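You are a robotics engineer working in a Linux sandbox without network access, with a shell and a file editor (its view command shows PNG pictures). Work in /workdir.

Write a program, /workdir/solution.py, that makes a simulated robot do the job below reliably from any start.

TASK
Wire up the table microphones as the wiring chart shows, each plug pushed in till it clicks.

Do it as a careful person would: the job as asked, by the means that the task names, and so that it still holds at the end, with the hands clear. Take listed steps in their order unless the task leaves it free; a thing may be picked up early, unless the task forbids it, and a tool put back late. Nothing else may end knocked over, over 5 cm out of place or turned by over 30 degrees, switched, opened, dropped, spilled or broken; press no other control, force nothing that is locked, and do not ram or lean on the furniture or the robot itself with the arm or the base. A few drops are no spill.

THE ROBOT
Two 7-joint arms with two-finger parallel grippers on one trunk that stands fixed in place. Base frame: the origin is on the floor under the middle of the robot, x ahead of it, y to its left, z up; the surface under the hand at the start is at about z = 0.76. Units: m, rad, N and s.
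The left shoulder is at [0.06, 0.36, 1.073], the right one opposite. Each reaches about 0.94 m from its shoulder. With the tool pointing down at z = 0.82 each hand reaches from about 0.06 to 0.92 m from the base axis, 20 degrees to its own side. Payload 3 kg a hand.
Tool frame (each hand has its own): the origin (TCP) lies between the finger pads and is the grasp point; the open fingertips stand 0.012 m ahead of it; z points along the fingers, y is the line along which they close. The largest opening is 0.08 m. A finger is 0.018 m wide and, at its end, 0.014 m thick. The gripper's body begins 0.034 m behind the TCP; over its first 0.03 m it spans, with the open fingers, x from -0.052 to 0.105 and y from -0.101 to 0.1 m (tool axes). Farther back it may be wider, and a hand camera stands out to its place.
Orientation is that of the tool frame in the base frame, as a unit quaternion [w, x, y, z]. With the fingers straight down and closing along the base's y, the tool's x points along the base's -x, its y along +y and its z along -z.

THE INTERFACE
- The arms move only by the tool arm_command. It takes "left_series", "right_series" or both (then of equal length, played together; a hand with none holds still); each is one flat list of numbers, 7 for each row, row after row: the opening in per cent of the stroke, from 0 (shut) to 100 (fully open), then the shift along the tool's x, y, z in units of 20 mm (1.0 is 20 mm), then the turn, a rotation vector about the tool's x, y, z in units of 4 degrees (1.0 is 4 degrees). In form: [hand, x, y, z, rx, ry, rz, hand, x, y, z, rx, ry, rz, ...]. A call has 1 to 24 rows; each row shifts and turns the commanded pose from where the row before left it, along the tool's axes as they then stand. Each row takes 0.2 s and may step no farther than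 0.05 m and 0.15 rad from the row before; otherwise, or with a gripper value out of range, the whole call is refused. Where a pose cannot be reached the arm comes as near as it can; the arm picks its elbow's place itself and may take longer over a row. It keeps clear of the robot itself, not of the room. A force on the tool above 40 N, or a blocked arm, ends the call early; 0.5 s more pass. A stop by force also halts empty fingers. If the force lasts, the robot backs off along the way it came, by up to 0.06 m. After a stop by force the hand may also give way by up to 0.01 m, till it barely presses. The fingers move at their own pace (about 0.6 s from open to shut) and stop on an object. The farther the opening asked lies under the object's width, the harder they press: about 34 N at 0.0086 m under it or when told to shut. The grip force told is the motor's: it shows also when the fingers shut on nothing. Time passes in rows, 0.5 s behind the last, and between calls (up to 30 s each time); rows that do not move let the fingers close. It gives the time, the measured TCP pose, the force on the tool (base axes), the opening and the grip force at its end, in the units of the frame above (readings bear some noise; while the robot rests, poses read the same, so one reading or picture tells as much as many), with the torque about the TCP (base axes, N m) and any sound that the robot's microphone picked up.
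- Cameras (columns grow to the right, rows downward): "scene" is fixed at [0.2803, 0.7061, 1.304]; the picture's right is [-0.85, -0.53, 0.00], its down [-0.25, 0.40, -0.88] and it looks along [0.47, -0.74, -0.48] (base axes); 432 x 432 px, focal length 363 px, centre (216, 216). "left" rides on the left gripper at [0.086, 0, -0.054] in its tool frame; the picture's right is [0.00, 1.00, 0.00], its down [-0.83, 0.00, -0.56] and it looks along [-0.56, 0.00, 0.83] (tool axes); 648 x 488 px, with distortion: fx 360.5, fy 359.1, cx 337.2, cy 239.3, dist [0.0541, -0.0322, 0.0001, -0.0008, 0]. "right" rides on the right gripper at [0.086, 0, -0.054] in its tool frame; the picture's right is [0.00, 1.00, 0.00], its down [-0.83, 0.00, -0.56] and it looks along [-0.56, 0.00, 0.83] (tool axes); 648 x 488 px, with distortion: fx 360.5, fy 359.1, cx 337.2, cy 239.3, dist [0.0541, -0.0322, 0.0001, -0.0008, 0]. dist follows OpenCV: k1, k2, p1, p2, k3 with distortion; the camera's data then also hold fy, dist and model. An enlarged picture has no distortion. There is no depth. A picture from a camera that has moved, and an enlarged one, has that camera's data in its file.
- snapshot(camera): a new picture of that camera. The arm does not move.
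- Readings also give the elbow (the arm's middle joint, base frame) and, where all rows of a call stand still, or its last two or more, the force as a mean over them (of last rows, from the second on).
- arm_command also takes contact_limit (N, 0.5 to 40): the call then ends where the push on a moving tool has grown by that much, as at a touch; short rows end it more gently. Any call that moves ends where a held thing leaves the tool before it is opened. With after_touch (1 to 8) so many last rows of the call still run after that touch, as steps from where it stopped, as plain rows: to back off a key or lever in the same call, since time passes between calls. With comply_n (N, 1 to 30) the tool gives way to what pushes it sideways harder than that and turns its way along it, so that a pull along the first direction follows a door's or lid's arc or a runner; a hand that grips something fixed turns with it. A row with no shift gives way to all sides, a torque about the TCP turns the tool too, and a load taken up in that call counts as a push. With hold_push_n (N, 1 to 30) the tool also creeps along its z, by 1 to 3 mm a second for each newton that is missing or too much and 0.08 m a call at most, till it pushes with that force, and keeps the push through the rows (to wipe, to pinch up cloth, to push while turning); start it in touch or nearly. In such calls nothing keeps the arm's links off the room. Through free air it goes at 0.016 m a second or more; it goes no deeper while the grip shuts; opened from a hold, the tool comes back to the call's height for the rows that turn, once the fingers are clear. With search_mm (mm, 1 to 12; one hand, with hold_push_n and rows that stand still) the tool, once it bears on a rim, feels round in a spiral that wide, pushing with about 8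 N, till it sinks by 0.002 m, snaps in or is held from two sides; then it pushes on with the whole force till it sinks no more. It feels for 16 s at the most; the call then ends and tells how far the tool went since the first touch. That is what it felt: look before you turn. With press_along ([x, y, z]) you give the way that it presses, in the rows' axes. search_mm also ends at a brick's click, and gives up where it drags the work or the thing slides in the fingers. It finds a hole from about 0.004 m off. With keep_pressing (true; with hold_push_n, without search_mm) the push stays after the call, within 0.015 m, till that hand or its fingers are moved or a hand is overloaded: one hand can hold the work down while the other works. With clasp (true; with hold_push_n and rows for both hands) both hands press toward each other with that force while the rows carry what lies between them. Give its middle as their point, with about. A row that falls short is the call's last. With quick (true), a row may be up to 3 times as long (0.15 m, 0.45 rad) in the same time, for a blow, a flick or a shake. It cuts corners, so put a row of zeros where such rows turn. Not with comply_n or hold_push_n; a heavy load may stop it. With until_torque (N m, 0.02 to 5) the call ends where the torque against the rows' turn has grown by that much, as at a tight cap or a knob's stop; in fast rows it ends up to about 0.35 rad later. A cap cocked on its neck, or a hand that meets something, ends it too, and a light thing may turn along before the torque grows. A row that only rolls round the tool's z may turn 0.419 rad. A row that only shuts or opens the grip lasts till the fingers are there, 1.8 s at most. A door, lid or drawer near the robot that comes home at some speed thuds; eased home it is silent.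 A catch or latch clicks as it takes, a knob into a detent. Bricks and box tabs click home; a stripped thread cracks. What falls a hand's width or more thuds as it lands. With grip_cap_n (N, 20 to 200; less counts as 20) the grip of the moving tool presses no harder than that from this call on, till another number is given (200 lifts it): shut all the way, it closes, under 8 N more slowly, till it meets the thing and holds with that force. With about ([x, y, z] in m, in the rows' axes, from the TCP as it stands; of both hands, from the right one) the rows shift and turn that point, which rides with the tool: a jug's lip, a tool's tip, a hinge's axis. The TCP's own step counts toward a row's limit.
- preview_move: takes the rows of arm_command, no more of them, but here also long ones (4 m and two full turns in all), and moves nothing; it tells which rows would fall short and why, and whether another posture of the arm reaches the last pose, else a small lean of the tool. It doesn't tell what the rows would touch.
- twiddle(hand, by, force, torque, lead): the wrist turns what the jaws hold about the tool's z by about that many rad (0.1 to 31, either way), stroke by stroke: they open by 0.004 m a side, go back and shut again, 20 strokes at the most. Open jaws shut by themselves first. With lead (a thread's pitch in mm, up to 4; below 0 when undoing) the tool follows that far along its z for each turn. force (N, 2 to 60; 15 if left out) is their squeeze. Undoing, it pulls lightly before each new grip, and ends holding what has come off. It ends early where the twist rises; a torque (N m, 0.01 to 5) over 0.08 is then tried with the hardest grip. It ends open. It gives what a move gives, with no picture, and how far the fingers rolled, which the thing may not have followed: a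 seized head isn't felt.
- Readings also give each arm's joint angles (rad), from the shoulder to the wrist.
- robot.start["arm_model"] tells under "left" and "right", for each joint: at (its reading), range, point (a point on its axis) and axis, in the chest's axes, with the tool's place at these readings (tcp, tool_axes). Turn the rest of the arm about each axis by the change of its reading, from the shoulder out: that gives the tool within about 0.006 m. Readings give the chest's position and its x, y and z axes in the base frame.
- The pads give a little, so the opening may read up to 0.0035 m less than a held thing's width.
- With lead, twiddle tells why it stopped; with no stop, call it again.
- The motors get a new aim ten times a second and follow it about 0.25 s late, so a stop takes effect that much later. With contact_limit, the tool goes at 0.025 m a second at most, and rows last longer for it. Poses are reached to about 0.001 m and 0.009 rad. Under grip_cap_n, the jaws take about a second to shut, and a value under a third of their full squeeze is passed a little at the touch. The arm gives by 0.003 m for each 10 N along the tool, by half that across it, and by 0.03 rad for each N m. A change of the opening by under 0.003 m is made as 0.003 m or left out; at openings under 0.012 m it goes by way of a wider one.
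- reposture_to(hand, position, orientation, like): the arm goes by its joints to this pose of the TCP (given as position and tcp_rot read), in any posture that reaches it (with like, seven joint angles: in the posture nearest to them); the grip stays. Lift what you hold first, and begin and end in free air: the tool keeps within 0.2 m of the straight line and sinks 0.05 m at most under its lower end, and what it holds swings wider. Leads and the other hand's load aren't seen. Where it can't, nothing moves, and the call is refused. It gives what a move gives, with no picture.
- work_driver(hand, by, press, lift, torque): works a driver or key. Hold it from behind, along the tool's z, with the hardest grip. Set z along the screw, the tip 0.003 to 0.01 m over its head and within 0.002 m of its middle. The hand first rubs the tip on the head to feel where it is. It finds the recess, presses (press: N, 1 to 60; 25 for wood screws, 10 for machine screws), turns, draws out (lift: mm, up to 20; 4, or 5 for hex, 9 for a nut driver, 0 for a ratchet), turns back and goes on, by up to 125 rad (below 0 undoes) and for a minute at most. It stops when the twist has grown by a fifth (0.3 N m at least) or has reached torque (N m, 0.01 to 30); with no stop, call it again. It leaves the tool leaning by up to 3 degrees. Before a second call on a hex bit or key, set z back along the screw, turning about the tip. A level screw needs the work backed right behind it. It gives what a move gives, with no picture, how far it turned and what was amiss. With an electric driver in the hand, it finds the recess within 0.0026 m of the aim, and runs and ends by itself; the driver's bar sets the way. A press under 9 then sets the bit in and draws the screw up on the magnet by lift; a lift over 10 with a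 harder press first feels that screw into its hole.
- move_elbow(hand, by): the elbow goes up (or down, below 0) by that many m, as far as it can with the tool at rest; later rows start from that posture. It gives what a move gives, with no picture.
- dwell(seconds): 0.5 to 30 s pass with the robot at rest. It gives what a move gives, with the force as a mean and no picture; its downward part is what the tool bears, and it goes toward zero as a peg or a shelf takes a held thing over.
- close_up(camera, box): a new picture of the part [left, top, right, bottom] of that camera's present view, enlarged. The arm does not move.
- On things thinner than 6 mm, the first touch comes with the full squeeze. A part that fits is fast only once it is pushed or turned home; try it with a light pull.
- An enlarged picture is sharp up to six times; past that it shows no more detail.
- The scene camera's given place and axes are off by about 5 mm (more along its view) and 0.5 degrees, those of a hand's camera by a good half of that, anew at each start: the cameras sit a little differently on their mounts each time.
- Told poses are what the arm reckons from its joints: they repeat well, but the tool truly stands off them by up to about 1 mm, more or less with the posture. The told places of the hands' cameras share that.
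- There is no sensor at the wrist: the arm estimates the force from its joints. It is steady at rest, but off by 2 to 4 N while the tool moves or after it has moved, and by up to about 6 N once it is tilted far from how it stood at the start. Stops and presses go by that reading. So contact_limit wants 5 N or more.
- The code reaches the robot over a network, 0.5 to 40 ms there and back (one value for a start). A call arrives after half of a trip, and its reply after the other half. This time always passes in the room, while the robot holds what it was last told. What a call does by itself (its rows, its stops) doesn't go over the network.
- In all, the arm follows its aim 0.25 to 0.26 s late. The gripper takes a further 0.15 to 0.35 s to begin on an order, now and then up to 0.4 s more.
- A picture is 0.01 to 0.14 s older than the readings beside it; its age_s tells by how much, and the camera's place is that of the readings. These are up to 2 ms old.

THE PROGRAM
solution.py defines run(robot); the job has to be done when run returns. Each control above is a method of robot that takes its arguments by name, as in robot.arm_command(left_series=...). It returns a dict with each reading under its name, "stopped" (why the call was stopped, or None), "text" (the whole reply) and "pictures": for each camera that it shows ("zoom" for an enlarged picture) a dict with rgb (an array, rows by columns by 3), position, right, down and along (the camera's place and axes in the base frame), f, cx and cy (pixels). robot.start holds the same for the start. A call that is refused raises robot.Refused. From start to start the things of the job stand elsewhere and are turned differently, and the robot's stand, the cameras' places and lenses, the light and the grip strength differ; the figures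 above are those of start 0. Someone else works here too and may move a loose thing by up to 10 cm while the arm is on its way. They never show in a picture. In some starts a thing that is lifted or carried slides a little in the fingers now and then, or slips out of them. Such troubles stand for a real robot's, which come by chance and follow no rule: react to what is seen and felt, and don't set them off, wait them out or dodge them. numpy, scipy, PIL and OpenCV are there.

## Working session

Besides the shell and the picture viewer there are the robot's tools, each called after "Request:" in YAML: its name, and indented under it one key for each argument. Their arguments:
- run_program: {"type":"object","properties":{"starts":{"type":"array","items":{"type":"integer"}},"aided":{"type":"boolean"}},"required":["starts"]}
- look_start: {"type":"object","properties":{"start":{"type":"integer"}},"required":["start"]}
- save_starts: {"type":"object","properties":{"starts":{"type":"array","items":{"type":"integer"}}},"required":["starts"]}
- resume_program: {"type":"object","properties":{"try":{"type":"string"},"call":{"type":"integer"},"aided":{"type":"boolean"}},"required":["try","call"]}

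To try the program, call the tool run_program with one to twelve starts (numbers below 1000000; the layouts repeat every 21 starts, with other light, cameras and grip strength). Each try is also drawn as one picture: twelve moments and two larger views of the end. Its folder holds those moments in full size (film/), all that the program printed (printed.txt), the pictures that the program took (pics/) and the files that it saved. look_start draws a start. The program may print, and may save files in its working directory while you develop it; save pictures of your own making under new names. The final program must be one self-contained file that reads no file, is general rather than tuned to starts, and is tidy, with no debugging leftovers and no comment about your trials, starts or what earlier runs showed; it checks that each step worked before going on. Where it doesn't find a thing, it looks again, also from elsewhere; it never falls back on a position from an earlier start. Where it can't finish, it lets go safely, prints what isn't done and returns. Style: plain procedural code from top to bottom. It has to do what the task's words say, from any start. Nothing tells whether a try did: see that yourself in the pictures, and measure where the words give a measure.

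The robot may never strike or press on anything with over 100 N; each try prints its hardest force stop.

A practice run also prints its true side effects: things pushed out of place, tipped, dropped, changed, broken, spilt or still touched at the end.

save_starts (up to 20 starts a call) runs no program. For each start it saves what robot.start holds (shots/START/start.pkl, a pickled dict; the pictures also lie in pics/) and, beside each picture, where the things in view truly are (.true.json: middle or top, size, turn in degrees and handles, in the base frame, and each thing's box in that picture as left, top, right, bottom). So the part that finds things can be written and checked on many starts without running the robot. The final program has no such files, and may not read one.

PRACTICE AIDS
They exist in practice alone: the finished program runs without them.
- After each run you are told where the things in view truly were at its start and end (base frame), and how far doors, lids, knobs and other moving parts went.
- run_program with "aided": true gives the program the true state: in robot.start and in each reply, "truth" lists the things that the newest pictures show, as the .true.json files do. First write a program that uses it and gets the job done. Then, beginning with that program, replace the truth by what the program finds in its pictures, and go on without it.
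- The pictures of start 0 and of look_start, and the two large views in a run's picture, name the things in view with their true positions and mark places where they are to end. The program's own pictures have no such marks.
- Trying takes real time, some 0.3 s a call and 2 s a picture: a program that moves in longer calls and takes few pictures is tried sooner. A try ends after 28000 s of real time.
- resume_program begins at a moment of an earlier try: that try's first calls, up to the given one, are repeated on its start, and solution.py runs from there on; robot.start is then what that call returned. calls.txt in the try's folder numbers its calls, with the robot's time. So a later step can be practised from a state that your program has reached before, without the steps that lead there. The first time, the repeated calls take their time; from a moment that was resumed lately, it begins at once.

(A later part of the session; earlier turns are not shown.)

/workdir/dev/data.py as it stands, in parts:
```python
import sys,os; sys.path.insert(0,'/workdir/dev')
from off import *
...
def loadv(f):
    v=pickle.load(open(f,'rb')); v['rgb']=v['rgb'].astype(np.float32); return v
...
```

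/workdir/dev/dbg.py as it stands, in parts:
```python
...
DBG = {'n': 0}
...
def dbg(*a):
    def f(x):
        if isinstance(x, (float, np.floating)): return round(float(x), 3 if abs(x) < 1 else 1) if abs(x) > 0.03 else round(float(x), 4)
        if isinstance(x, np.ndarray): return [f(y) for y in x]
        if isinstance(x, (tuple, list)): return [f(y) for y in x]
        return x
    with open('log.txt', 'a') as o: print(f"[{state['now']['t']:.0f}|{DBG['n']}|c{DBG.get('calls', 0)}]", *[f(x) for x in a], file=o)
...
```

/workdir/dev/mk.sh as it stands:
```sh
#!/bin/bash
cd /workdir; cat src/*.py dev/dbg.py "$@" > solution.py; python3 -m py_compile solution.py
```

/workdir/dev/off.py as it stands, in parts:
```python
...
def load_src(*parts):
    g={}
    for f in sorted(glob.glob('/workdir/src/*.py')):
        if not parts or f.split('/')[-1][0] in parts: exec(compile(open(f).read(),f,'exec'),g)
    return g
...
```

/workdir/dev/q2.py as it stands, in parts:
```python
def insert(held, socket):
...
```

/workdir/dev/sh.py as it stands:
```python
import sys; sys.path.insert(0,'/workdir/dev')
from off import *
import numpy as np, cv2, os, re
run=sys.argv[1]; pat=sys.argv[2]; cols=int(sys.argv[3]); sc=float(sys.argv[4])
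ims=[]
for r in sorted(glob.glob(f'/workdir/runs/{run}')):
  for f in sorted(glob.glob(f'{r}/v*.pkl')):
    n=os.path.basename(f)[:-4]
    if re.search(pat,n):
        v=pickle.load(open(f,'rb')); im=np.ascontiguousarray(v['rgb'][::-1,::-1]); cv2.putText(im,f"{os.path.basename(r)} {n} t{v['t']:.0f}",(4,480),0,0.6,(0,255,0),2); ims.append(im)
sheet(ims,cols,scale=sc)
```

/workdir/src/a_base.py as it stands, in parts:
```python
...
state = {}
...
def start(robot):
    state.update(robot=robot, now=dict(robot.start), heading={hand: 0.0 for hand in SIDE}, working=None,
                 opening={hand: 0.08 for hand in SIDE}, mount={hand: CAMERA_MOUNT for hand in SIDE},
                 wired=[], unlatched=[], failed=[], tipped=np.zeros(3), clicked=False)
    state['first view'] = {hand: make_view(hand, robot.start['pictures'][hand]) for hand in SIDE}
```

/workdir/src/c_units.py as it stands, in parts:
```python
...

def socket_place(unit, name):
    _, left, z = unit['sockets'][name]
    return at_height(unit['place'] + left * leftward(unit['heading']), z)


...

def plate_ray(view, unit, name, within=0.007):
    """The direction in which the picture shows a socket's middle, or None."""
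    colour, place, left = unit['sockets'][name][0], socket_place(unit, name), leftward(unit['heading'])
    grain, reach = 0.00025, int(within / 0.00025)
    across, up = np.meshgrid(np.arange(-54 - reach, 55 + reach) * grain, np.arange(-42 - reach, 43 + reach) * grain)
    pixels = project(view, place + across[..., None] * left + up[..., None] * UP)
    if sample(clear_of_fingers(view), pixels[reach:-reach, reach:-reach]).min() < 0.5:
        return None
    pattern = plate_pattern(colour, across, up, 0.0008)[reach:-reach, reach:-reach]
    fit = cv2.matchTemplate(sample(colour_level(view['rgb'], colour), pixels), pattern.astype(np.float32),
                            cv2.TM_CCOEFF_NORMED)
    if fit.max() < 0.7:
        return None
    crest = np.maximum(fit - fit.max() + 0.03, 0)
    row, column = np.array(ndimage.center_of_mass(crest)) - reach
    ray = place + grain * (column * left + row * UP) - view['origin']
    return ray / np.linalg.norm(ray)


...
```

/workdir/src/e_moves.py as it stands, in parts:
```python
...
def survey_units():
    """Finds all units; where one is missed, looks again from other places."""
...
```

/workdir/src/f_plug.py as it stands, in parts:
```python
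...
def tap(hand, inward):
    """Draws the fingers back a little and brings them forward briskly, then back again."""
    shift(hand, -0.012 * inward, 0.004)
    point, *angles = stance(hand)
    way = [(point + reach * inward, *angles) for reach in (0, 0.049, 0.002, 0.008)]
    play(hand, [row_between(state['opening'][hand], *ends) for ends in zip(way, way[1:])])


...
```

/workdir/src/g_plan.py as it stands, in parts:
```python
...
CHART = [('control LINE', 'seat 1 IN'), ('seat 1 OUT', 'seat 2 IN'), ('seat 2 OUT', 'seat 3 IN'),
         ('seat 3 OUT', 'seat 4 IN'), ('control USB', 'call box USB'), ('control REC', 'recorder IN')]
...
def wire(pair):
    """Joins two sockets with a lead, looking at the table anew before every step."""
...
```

View /workdir/v/a.png

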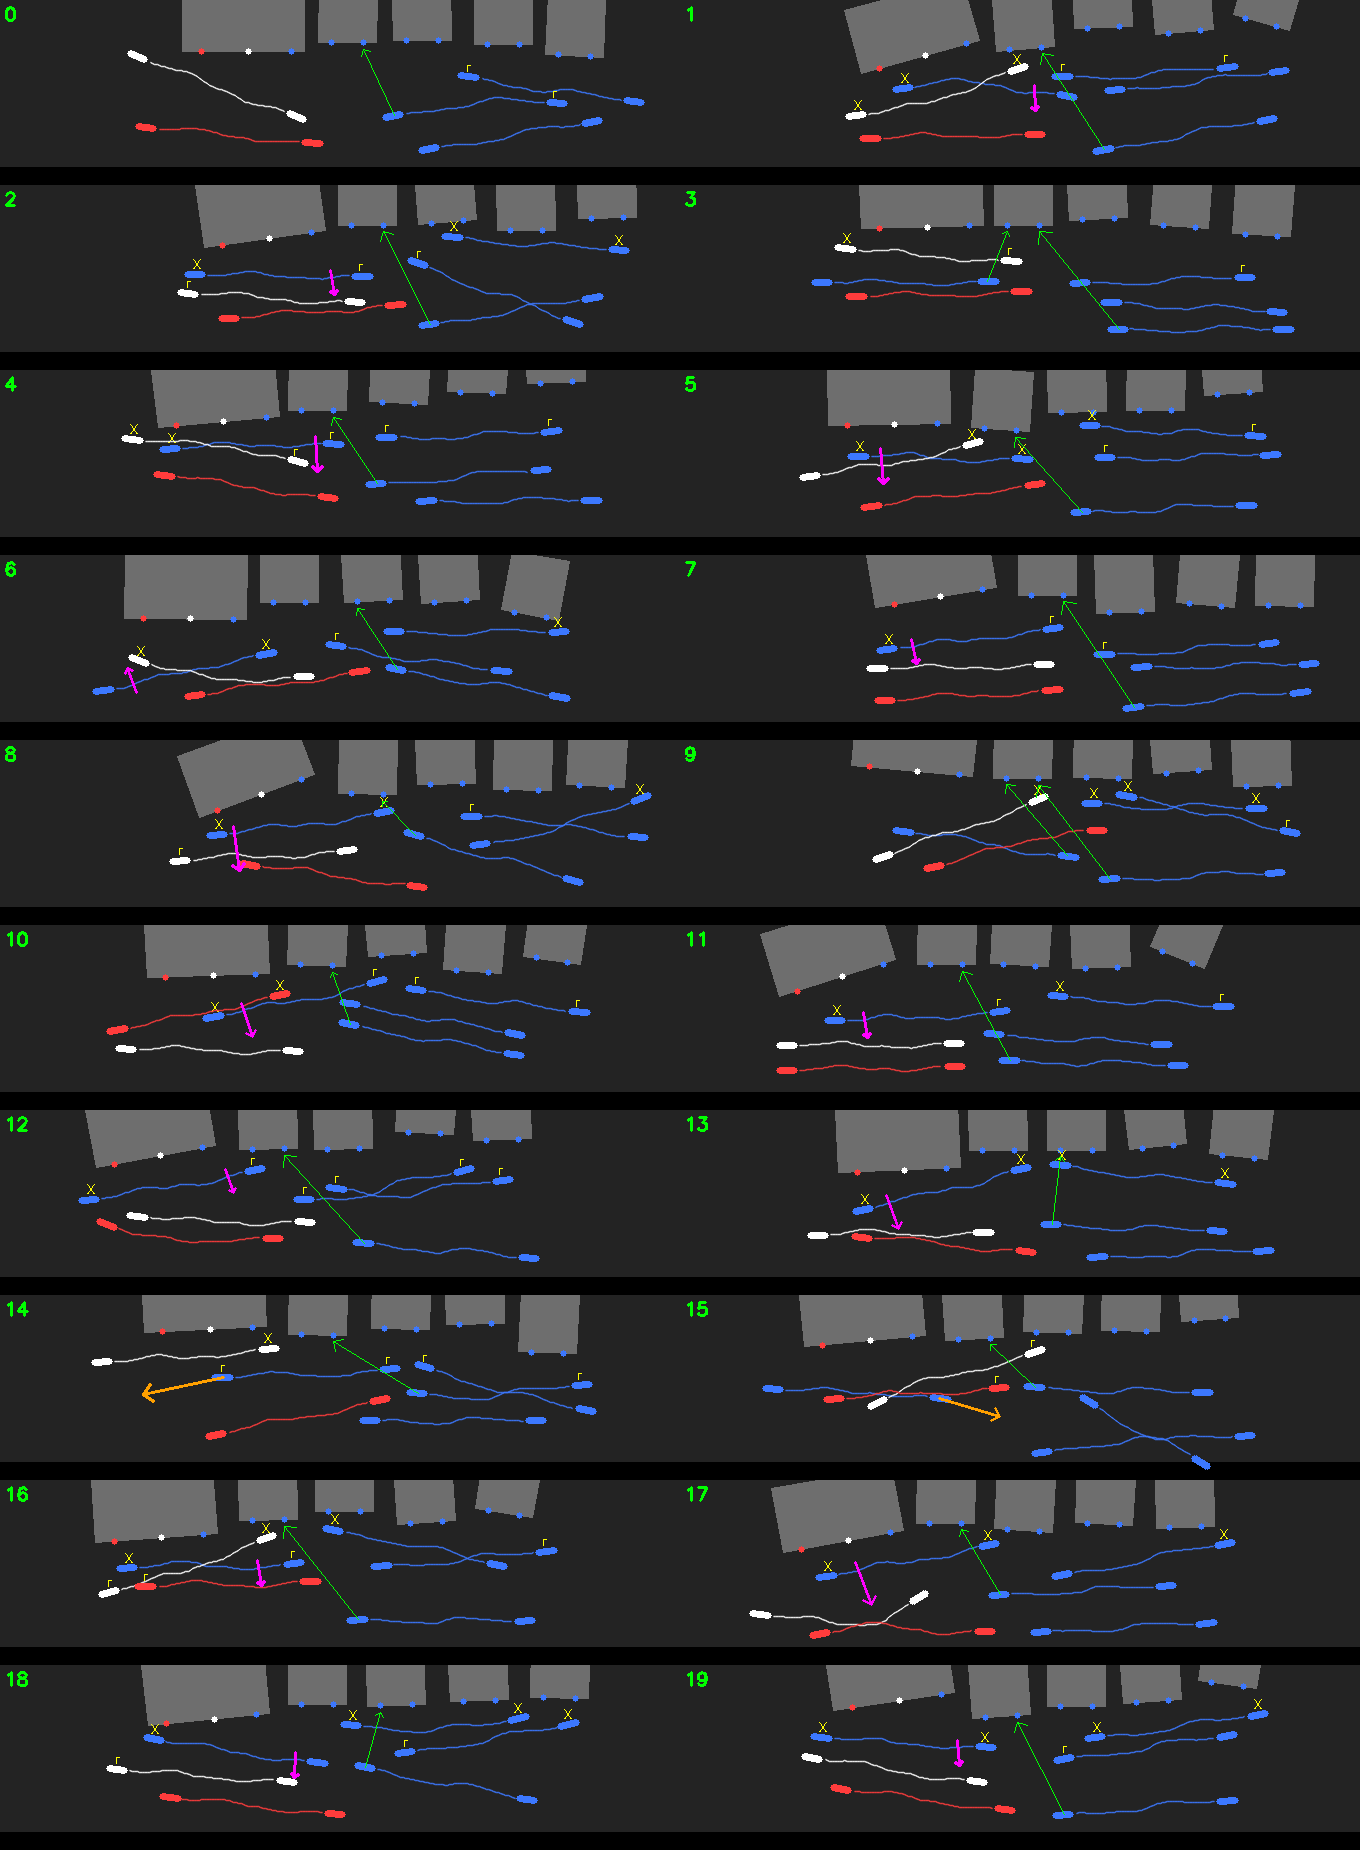

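```bash
cd /workdir && cat > dev/q3.py <<'EOF'

def run(robot):
    start(robot)
    DBG['force_tap'] = True
    if survey_units():
        for pair in CHART[4:]:
            wire(pair)
    dbg('END', state['wired'], state['unlatched'])
EOF
dev/mk.sh dev/q3.py
```

```text
(no output)
```

Request:
run_program:
  starts: [44,49]
  aided: true

```text
start 44: the program ran to its end; ended at 358 s after 273 calls; force stops 4, the hardest at 63 N; side effects: none; picture: runs/033_start44/film.png
truly, at the start (base frame, m): red audio lead middle [0.627, -0.005, 0.763]; red audio plug middle [0.613, 0.159, 0.766], turned 5.0 degrees; red audio plug middle [0.64, -0.169, 0.766], turned -175.0 degrees; white usb lead middle [0.654, 0.076, 0.763]; white usb plug middle [0.662, 0.238, 0.766], turned -3.0 degrees; white usb plug middle [0.646, -0.086, 0.766], turned 177.0 degrees; blue network lead middle [0.699, 0.061, 0.763]; blue network plug middle [0.701, 0.225, 0.766], turned -1.0 degrees; blue network plug middle [0.698, -0.104, 0.766], turned 179.0 degrees; blue network lead middle [0.664, -0.371, 0.764]; blue network plug middle [0.722, -0.217, 0.766], turned -20.0 degrees; blue network plug middle [0.606, -0.525, 0.767], turned 160.0 degrees; blue network lead middle [0.628, -0.4, 0.763]; blue network plug middle [0.602, -0.238, 0.766], turned 9.0 degrees; blue network plug middle [0.654, -0.563, 0.766], turned -171.0 degrees; blue network lead middle [0.763, -0.452, 0.763]
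truly, at the end (base frame, m): red audio lead middle [0.67, 0.126, 0.8]; red audio plug middle [0.753, 0.173, 0.784], turned -82.0 degrees; red audio plug middle [0.76, 0.122, 0.839], turned -82.0 degrees; white usb lead middle [0.66, -0.01, 0.768]; white usb plug middle [0.765, 0.079, 0.784], turned -82.0 degrees; white usb plug middle [0.674, -0.149, 0.766], turned -152.0 degrees; blue network lead middle [0.699, 0.061, 0.763]; blue network plug middle [0.701, 0.225, 0.766], turned -1.0 degrees; blue network plug middle [0.698, -0.104, 0.766], turned 178.0 degrees; blue network lead middle [0.664, -0.371, 0.764]; blue network plug middle [0.722, -0.217, 0.766], turned -20.0 degrees; blue network plug middle [0.606, -0.525, 0.767], turned 160.0 degrees; blue network lead middle [0.628, -0.4, 0.763]; blue network plug middle [0.602, -0.238, 0.766], turned 9.0 degrees; blue network plug middle [0.654, -0.563, 0.766], turned -171.0 degrees; blue network lead middle [0.763, -0.452, 0.763]

start 49: the program ran to its end; ended at 207 s after 185 calls; force stops 2, the hardest at 54 N; side effects: none; picture: runs/033_start49/film.png
truly, at the start (base frame, m): red audio lead middle [0.599, 0.041, 0.763]; red audio plug middle [0.589, 0.206, 0.766], turned 4.0 degrees; red audio plug middle [0.61, -0.123, 0.766], turned -176.0 degrees; white usb lead middle [0.656, 0.06, 0.763]; white usb plug middle [0.651, 0.222, 0.766], turned 2.0 degrees; white usb plug middle [0.66, -0.103, 0.766], turned -178.0 degrees; blue network lead middle [0.712, 0.038, 0.763]; blue network plug middle [0.69, 0.202, 0.766], turned 7.0 degrees; blue network plug middle [0.733, -0.125, 0.766], turned -173.0 degrees; blue network lead middle [0.591, -0.454, 0.763]; blue network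 plug middle [0.577, -0.29, 0.766], turned 5.0 degrees; blue network plug middle [0.605, -0.618, 0.766], turned -175.0 degrees; blue network lead middle [0.659, -0.47, 0.763]; blue network plug middle [0.657, -0.306, 0.766], turned 1.0 degrees; blue network plug middle [0.661, -0.635, 0.766], turned -179.0 degrees; blue network lead middle [0.691, -0.393, 0.763]
truly, at the end (base frame, m): red audio lead middle [0.724, 0.139, 0.802]; red audio plug middle [0.805, 0.191, 0.784], turned -78.0 degrees; red audio plug middle [0.815, 0.14, 0.84], turned -78.0 degrees; white usb lead middle [0.743, 0.049, 0.8]; white usb plug middle [0.822, 0.098, 0.784], turned -79.0 degrees; white usb plug middle [0.831, 0.052, 0.84], turned -77.0 degrees; blue network lead middle [0.712, 0.038, 0.763]; blue network plug middle [0.69, 0.202, 0.766], turned 7.0 degrees; blue network plug middle [0.733, -0.125, 0.766], turned -173.0 degrees; blue network lead middle [0.591, -0.454, 0.763]; blue network plug middle [0.577, -0.29, 0.766], turned 5.0 degrees; blue network plug middle [0.605, -0.618, 0.766], turned -175.0 degrees; blue network lead middle [0.659, -0.47, 0.763]; blue network plug middle [0.657, -0.306, 0.766], turned 1.0 degrees; blue network plug middle [0.661, -0.635, 0.766], turned -179.0 degrees; blue network lead middle [0.691, -0.393, 0.763]
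```

```bash
cd /workdir; python3 dev/lg.py '033*'; grep -v "^\S* *push" runs/033_start44/log.txt | cut -c1-200 | head -5; grep -n "push\|TAP\|SHOULD\|stopped\|touch" runs/033_start49/log.txt | cut -c1-150
```

```text
== 033_start44

[23|7|c16] rake c8.7 left .67 .17 .77 .62 .17 .77
[38|10|c26] USB L30 c7 @0.64,0.24,78 t4.1 push 0:5 0:11 |SHOULDERS push 6:4 6:8 7:13 STOP( the force on the tool passed its limit at 46) |TAP 1.0 True
[82|17|c66] call box USB L20 c5 @0.66,-0.15,-58 |sock 5,-1,1 |hov 0.36 |landed 7.0
[100|22|c80] rake c6.1 left .60 -.07 .77 .65 -.06 .77 STOP40
[115|25|c90] rake c7.3 left .60 -.05 .77 .65 -.05 .77
[132|28|c100] call box USB L20 c5 @0.67,-0.17,-78 |landed 7.1
[150|33|c114] rake c8.4 left .62 -.08 .77 .67 -.07 .77
[166|36|c124] call box USB L20 c4 @0.68,-0.19,-78 |hov 0.42 |landed 7.1
[186|41|c138] call box USB R10 c9 @0.68,-0.19,-78 |hov 0.41 |landed 7.7
[213|46|c154] rake c9.8 left .66 -.07 .77 .61 -.07 .77
[229|49|c164] call box USB L10 c9 @0.65,-0.16,-64 |hov 0.34 |landed 6.6
[249|54|c178] rake c11.0 left .61 -.11 .77 .65 -.09 .77
[266|57|c188] REC L30 c5 @0.61,0.16,86 t2.5 push 0:5 2:7 3:8 |SHOULDERS push 8:2 8:8 9:12 STOP( the force on the tool passed its limit at 63) |TAP 4.6 True
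[314|64|c233] recorder IN L20 c2 @0.63,-0.10,-97 |hov 0.35 t5.1 push -0:6 0:11 |SHOULDERS push 8:2 9:6 10:12 STOP( the force on the tool passed its limit at 53) |TAP 6.7 True |END ['control USB', 'control REC', 'recorder IN'] []
== 033_start49

[22|7|c16] USB L30 c5 @0.65,0.22,90 t3.9 push 0:6 0:10 |SHOULDERS push 6:3 6:8 6:12 STOP( the force on the tool passed its limit at 54) |TAP 0.852 True
[70|14|c59] call box USB L20 c2 @0.66,-0.14,-68 |sock 7,-0,2 t3.3 push -0:6 0:11 |SHOULDERS push 7:4 7:7 8:10 |TAP 6.0 True
[117|21|c104] REC L30 c3 @0.59,0.21,93 |sock 8,-5,4 t8.3 push 0:2 0:9 |SHOULDERS push 8:1 9:3 9:8 STOP40 |TAP 21.7 True
[161|28|c145] recorder IN L20 c1 @0.62,-0.08,-108 |sock 3,1,-0 |hov 0.41 t6.8 push 0:6 1:12 |SHOULDERS push 9:3 9:8 9:13 |TAP 24.2 True |END ['control USB', 'call box USB', 'control REC', 'recorder IN'] []
[23|7|c16] SCAN ['control USB', 'call box USB'] [] [[3, 33]]
[23|7|c16]  step rake cost 8.7 ['left', [0.677, 0.179, 0.775], [0.628, 0.173, 0.775]] of [[8.7, 'r'], [8.8, 'r'], [11.5, 'm'], [13.2, 'p'], [16.7, 'm'], [inf, 'p']]
[38|10|c26] SCAN ['control USB', 'call box USB'] [] [[3, 33]]
[38|10|c26]  step plug_up cost 6.9 [[[0.635, 0.238], 78.5], 'control USB', 'left', [30, 0, 0.011, 0.004, 0.6]] of [[6.9, 'p'], [8.2, 'p'], [9.8, 'r'], [9.9, 'r'], [10.1, 'm'], [16.7, 'm']]
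[43|11|c28]   socket control USB left moved [-0.56, 0.0281] turned -0.25
7:[46|10|c32]    stopped left stopped in row 12 (left hand): the force on the tool changed by as much as was asked; the commanded pose now lies on the
8:[46|10|c32]    touch 3.9 0 0 [1.0, -1.8, -2.0] False
9:[47|10|c33]      push 0.099 6.5 False
10:[48|10|c34]      push 0.494 9.8 False
11:[55|10|c41]   SHOULDERS
12:[56|11|c43]      push 1.8 0.315 False
13:[56|11|c44]      push 2.9 -0.227 False
14:[57|11|c45]      push 5.6 2.7 False
15:[58|11|c46]      push 5.7 7.6 False
16:[59|11|c47]      push 6.0 12.1 False
17:[62|11|c50]    stopped left stopped in row 2 (left hand): the force on the tool passed its limit at 54 N (the readings are from after the stop); th
18:[62|11|c50]   TAP 0.852 True
25:[93|17|c76]    stopped left stopped in row 11 (left hand): the force on the tool changed by as much as was asked; the commanded pose now lies on th
26:[93|17|c76]    touch 3.3 0 0 [1.7, -1.9, -1.6] False
27:[94|17|c77]      push -0.0191 5.6 False
28:[95|17|c78]      push 0.079 10.9 False
29:[101|17|c85]   SHOULDERS
30:[102|18|c87]      push 1.6 -0.409 False
31:[103|18|c88]      push 4.2 -0.082 False
32:[104|18|c89]      push 5.8 -0.763 False
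33:[105|18|c90]      push 6.7 3.6 False
34:[106|18|c91]      push 6.9 6.8 False
35:[107|18|c92]      push 7.6 9.5 False
36:[110|18|c95]   TAP 6.0 True
43:[137|24|c118]    stopped left stopped in row 15 (left hand): the force on the tool changed by as much as was asked; the commanded pose now lies on 
44:[137|24|c118]    touch 8.3 0 0 [-0.9, -1.7, -2.1] False
45:[138|24|c119]      push 0.0 2.1 False
46:[139|24|c120]      push 0.412 9.2 False
47:[145|24|c126]   SHOULDERS
48:[146|25|c128]      push 2.2 -0.627 False
49:[146|25|c129]      push 3.5 -0.198 False
50:[147|25|c130]      push 6.4 -0.664 False
51:[148|25|c131]      push 8.0 0.632 False
52:[149|25|c132]      push 8.8 3.0 False
53:[150|25|c133]      push 9.0 8.2 False
54:[153|25|c136]    stopped left stopped in row 2 (left hand): the force on the tool passed its limit at 40 N (the readings are from after the stop); 
55:[153|25|c136]   TAP 21.7 True
62:[186|31|c162]    stopped left stopped in row 14 (left hand): the force on the tool changed by as much as was asked; the commanded pose now lies on 
63:[186|31|c162]    touch 6.8 0 0 [1.9, -1.1, -1.1] False
64:[187|31|c163]      push 0.07 5.9 False
65:[188|31|c164]      push 0.57 11.9 False
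66:[195|31|c171]   SHOULDERS
67:[196|32|c173]      push 1.9 0.982 False
68:[197|32|c174]      push 3.6 1.2 False
69:[198|32|c175]      push 5.6 -0.201 False
70:[199|32|c176]      push 7.4 0.176 False
71:[200|32|c177]      push 8.7 3.1 False
72:[200|32|c178]      push 8.9 7.6 False
73:[201|32|c179]      push 9.2 13.0 False
74:[204|32|c182]   TAP 24.2 True
```

```bash
cd /workdir && python3 dev/sh.py 033_start44 'v0(19|30|38|43|51)_hover|v05[0-3]_hover' 3 0.7; ls runs/033_start44 | grep hover; grep "hover\|landed\|STOP\|at 40" runs/033_start44/log.txt | cut -c1-260
```

```text
v012_hover.pkl
v019_hover.pkl
v030_hover.pkl
v038_hover.pkl
v043_hover.pkl
v051_hover.pkl
v059_hover.pkl
v066_hover.pkl
[46|12|c30]   hover left white fit 0.562 [-0.399, 0.969] 2.0
[89|19|c70]   hover left white fit 0.365 [-0.283, 3.8] 2.6
[92|19|c72]   landed 7.0
[108|22|c83]    stopped left stopped in row 3 (left hand): the force on the tool passed its limit at 40 N (the readings are from after the stop); the commanded pose is now the mea [[0.603, -0.073, 0.774], -0.073, 20.0, 0.246]
[139|30|c104]   hover left white fit 0.475 [-0.995, 4.1] 0.915
[142|30|c106]   landed 7.1
[175|38|c128]   hover left white fit 0.419 [-1.1, 9.4] 0.889
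[178|38|c130]   landed 7.1
[199|43|c143]   hover right white fit 0.406 [-3.2, 10.2] 0.751
[201|43|c145]   landed 7.7
[236|51|c168]   hover left white fit 0.336 [-0.959, 4.6] 1.7
[240|51|c170]   landed 6.6
[274|59|c192]   hover left red fit 0.489 [-0.564, -3.5] 0.498
[321|66|c237]   hover left red fit 0.355 [0.311, 5.7] 2.1
```

View /workdir/v/a.png

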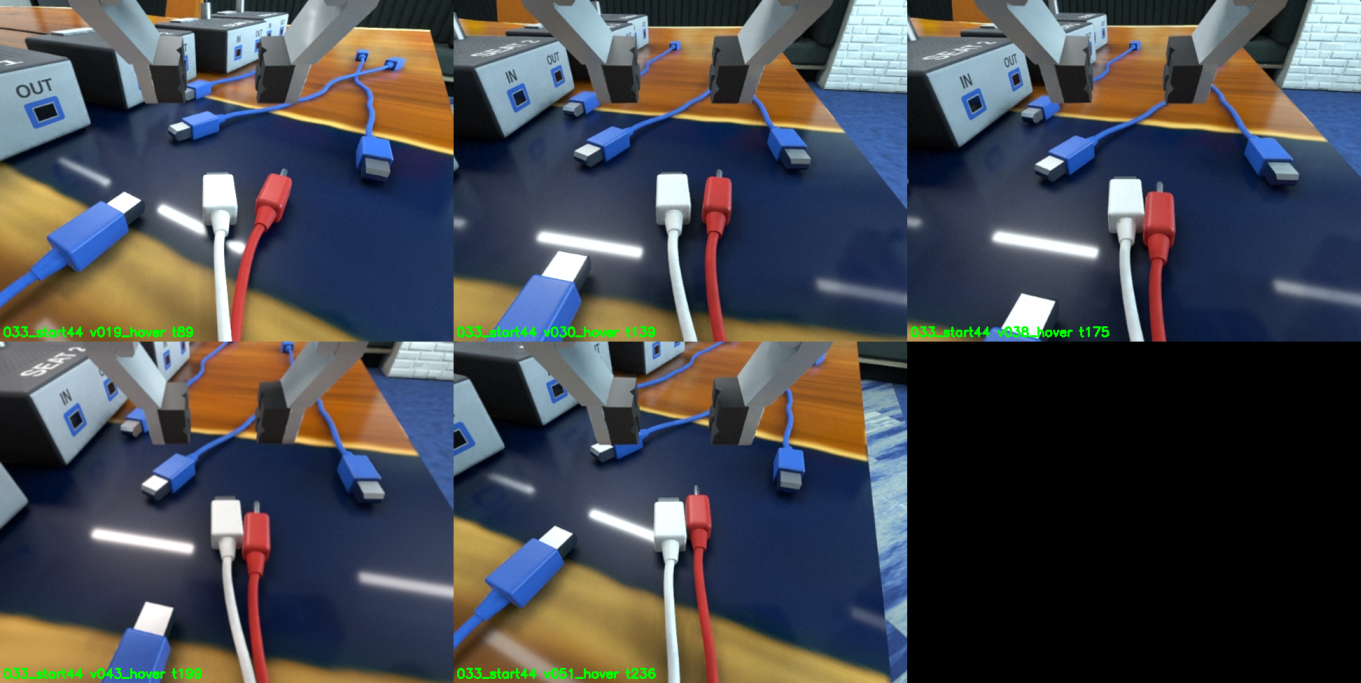

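```bash
cd /workdir
cat dev/data.py dev/off.py | head -60; cat > dev/t_empty.py <<'EOF'
import sys; sys.path.insert(0,'/workdir/dev')
from data import *
g=load_src('a','b','c','d'); S=g['state']
src=open('/workdir/src/c_units.py').read().replace("if fit.max() < 0.7:\n        return None","return fit.max()\n    if 0: pass")
exec(src,g)
from collections import defaultdict
R=defaultdict(list)
for f in sorted(glob.glob('/workdir/runs/03[03]*/v*_end.pkl')+glob.glob('/workdir/runs/03[03]*/v*_socket.pkl')+glob.glob('/workdir/runs/03[03]*/v*_unit.pkl')):
    v=loadv(f); S['units']=v['units']; tag=f.split('_')[-1][:-4]
    for u in v['units'].values():
        for n in u['sockets']:
            if n=='recorder PHONES': continue
            if np.linalg.norm(g['socket_place'](u,n)[1]-v['origin'][1])>0.16: continue
            x=g['plate_ray'](v,u,n,0.007 if tag!='socket' else 0.022)
            if x is not None: R[tag if tag=='socket' else 'far',u['sockets'][n][0],n in v['wired']].append((round(float(x),2),f.split('/')[-2][-7:]+f.split('/')[-1][:4],n))
for k in sorted(R):
    a=sorted(R[k]); print(k,len(a),'med',a[len(a)//2][0],'low' if not k[2] else 'high',a[:3] if not k[2] else a[-3:])
EOF
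python3 dev/t_empty.py
```

```text
import sys,os; sys.path.insert(0,'/workdir/dev')
from off import *
import numpy as np, cv2
def loadv(f):
    v=pickle.load(open(f,'rb')); v['rgb']=v['rgb'].astype(np.float32); return v
def true_plugs(g,truth):
    out=[]; k=-1
    for t in truth or []:
        if 'lead' in t['name']: k+=1
        elif 'plug' in t['name']:
            c=t['name'].split()[0]; h=t['yaw']+90
            out.append({'colour':c,'heading':h,'tilt':t['tilt'],'lead':k,'place':np.array(t['centre'])-g['ahead'](h)*(g['TIP_LENGTH'][c]-g['BOOT_LENGTH'])/2})
    return out
def layout(g,s):
    f=f'/workdir/dev/cache/l{s}.pkl'
    if not os.path.exists(f):
        os.makedirs('/workdir/dev/cache',exist_ok=True)
        if s<10:
            import t_units; V=t_units.prep(s); gg=t_units.g
            units=gg['find_units']([v for n,v in V.items() if n[0]=='u' or 'right' in n]); over=[v for n,v in V.items() if n[0]=='o']; allv=list(V.values())
        else:
            allv=[loadv(x) for x in sorted(glob.glob(f'/workdir/runs/025_start{s}/v*.pkl'))]; over=allv[4:]; units=allv[-1]['units']; gg=g
        if units:
            for u in units.values(): gg['fit_unit'](u,allv)
        plugs=[]
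        for v in over:
            for p in true_plugs(g,v['truth']):
                if not any(np.linalg.norm(p['place']-q['place'])<0.004 for q in plugs): plugs.append(p)
        pickle.dump((over,units,plugs),open(f,'wb'))
    return pickle.load(open(f,'rb'))
import sys,glob,pickle,time
def load_src(*parts):
    g={}
    for f in sorted(glob.glob('/workdir/src/*.py')):
        if not parts or f.split('/')[-1][0] in parts: exec(compile(open(f).read(),f,'exec'),g)
    return g
def L(run,name): return pickle.load(open(f'/workdir/runs/{run}/{name}.pkl','rb'))
def sheet(ims,cols,out='/workdir/v/a.png',scale=1):
    import numpy as np,cv2
    ims=[cv2.cvtColor(i,cv2.COLOR_GRAY2RGB) if i.ndim==2 else i for i in ims]
    h=max(i.shape[0] for i in ims); w=max(i.shape[1] for i in ims)
    M=np.zeros((h*((len(ims)+cols-1)//cols),w*cols,3),np.uint8)
    for k,i in enumerate(ims): M[k//cols*h:k//cols*h+i.shape[0],k%cols*w:k%cols*w+i.shape[1]]=i
    if scale!=1: M=cv2.resize(M,None,fx=scale,fy=scale,interpolation=cv2.INTER_AREA if scale<1 else cv2.INTER_CUBIC)
    cv2.imwrite(out,M[:,:,::-1])
def views_of(g,run,names):
    out=[]
    for n in names:
        p=L(run,n); hand='left' if 'left' in n else 'right'
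        g['state'].setdefault('mount',{h:g['CAMERA_MOUNT'] for h in ('left','right')})
        g['state']['now']=p['now']; v=g['make_view'](hand,p); v['name']=n; v['truth']=p['now'].get('truth'); v['told']=p['position']; out.append(v)
    return out
('far', 'blue', False) 70 med 0.88 low [(0.82, 'start42v003', 'seat 1 IN'), (0.83, 'start42v003', 'control LINE'), (0.84, 'start42v003', 'seat 1 OUT')]
('far', 'blue', True) 37 med 0.1 high [(0.19, 'start42v171', 'seat 3 IN'), (0.19, 'start44v264', 'seat 3 OUT'), (0.23, 'start42v171', 'seat 4 IN')]
('far', 'red', False) 14 med 0.86 low [(0.25, 'start44v262', 'recorder IN'), (0.84, 'start46v004', 'control REC'), (0.85, 'start42v004', 'control REC')]
('far', 'red', True) 3 med 0.53 high [(0.51, 'start43v116', 'control REC'), (0.53, 'start42v168', 'control REC'), (0.58, 'start43v116', 'recorder IN')]
('far', 'white', False) 14 med 0.95 low [(0.93, 'start42v003', 'control USB'), (0.93, 'start43v004', 'control USB'), (0.93, 'start46v004', 'control USB')]
('far', 'white', True) 7 med 0.15 high [(0.16, 'start42v168', 'control USB'), (0.16, 'start44v261', 'control USB'), (0.17, 'start44v262', 'control USB')]
('socket', 'blue', False) 111 med 0.93 low [(0.66, 'start49v029', 'control LINE'), (0.83, 'start42v073', 'seat 3 OUT'), (0.84, 'start49v015', 'control LINE')]
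('socket', 'blue', True) 63 med 0.24 high [(0.33, 'start42v066', 'seat 3 IN'), (0.33, 'start44v031', 'seat 1 IN'), (0.35, 'start42v113', 'seat 4 IN')]
('socket', 'red', False) 53 med 0.88 low [(0.67, 'start44v199', 'recorder IN'), (0.67, 'start44v201', 'recorder IN'), (0.67, 'start44v205', 'recorder IN')]
('socket', 'red', True) 24 med 0.39 high [(0.59, 'start44v184', 'control REC'), (0.6, 'start44v065', 'control REC'), (0.62, 'start49v029', 'control REC')]
('socket', 'white', False) 23 med 0.97 low [(0.96, 'start42v023', 'control USB'), (0.96, 'start42v143', 'control USB'), (0.96, 'start46v023', 'control USB')]
('socket', 'white', True) 60 med 0.38 high [(0.42, 'start42v150', 'control USB'), (0.42, 'start44v050', 'control USB'), (0.44, 'start44v042', 'control USB')]
```

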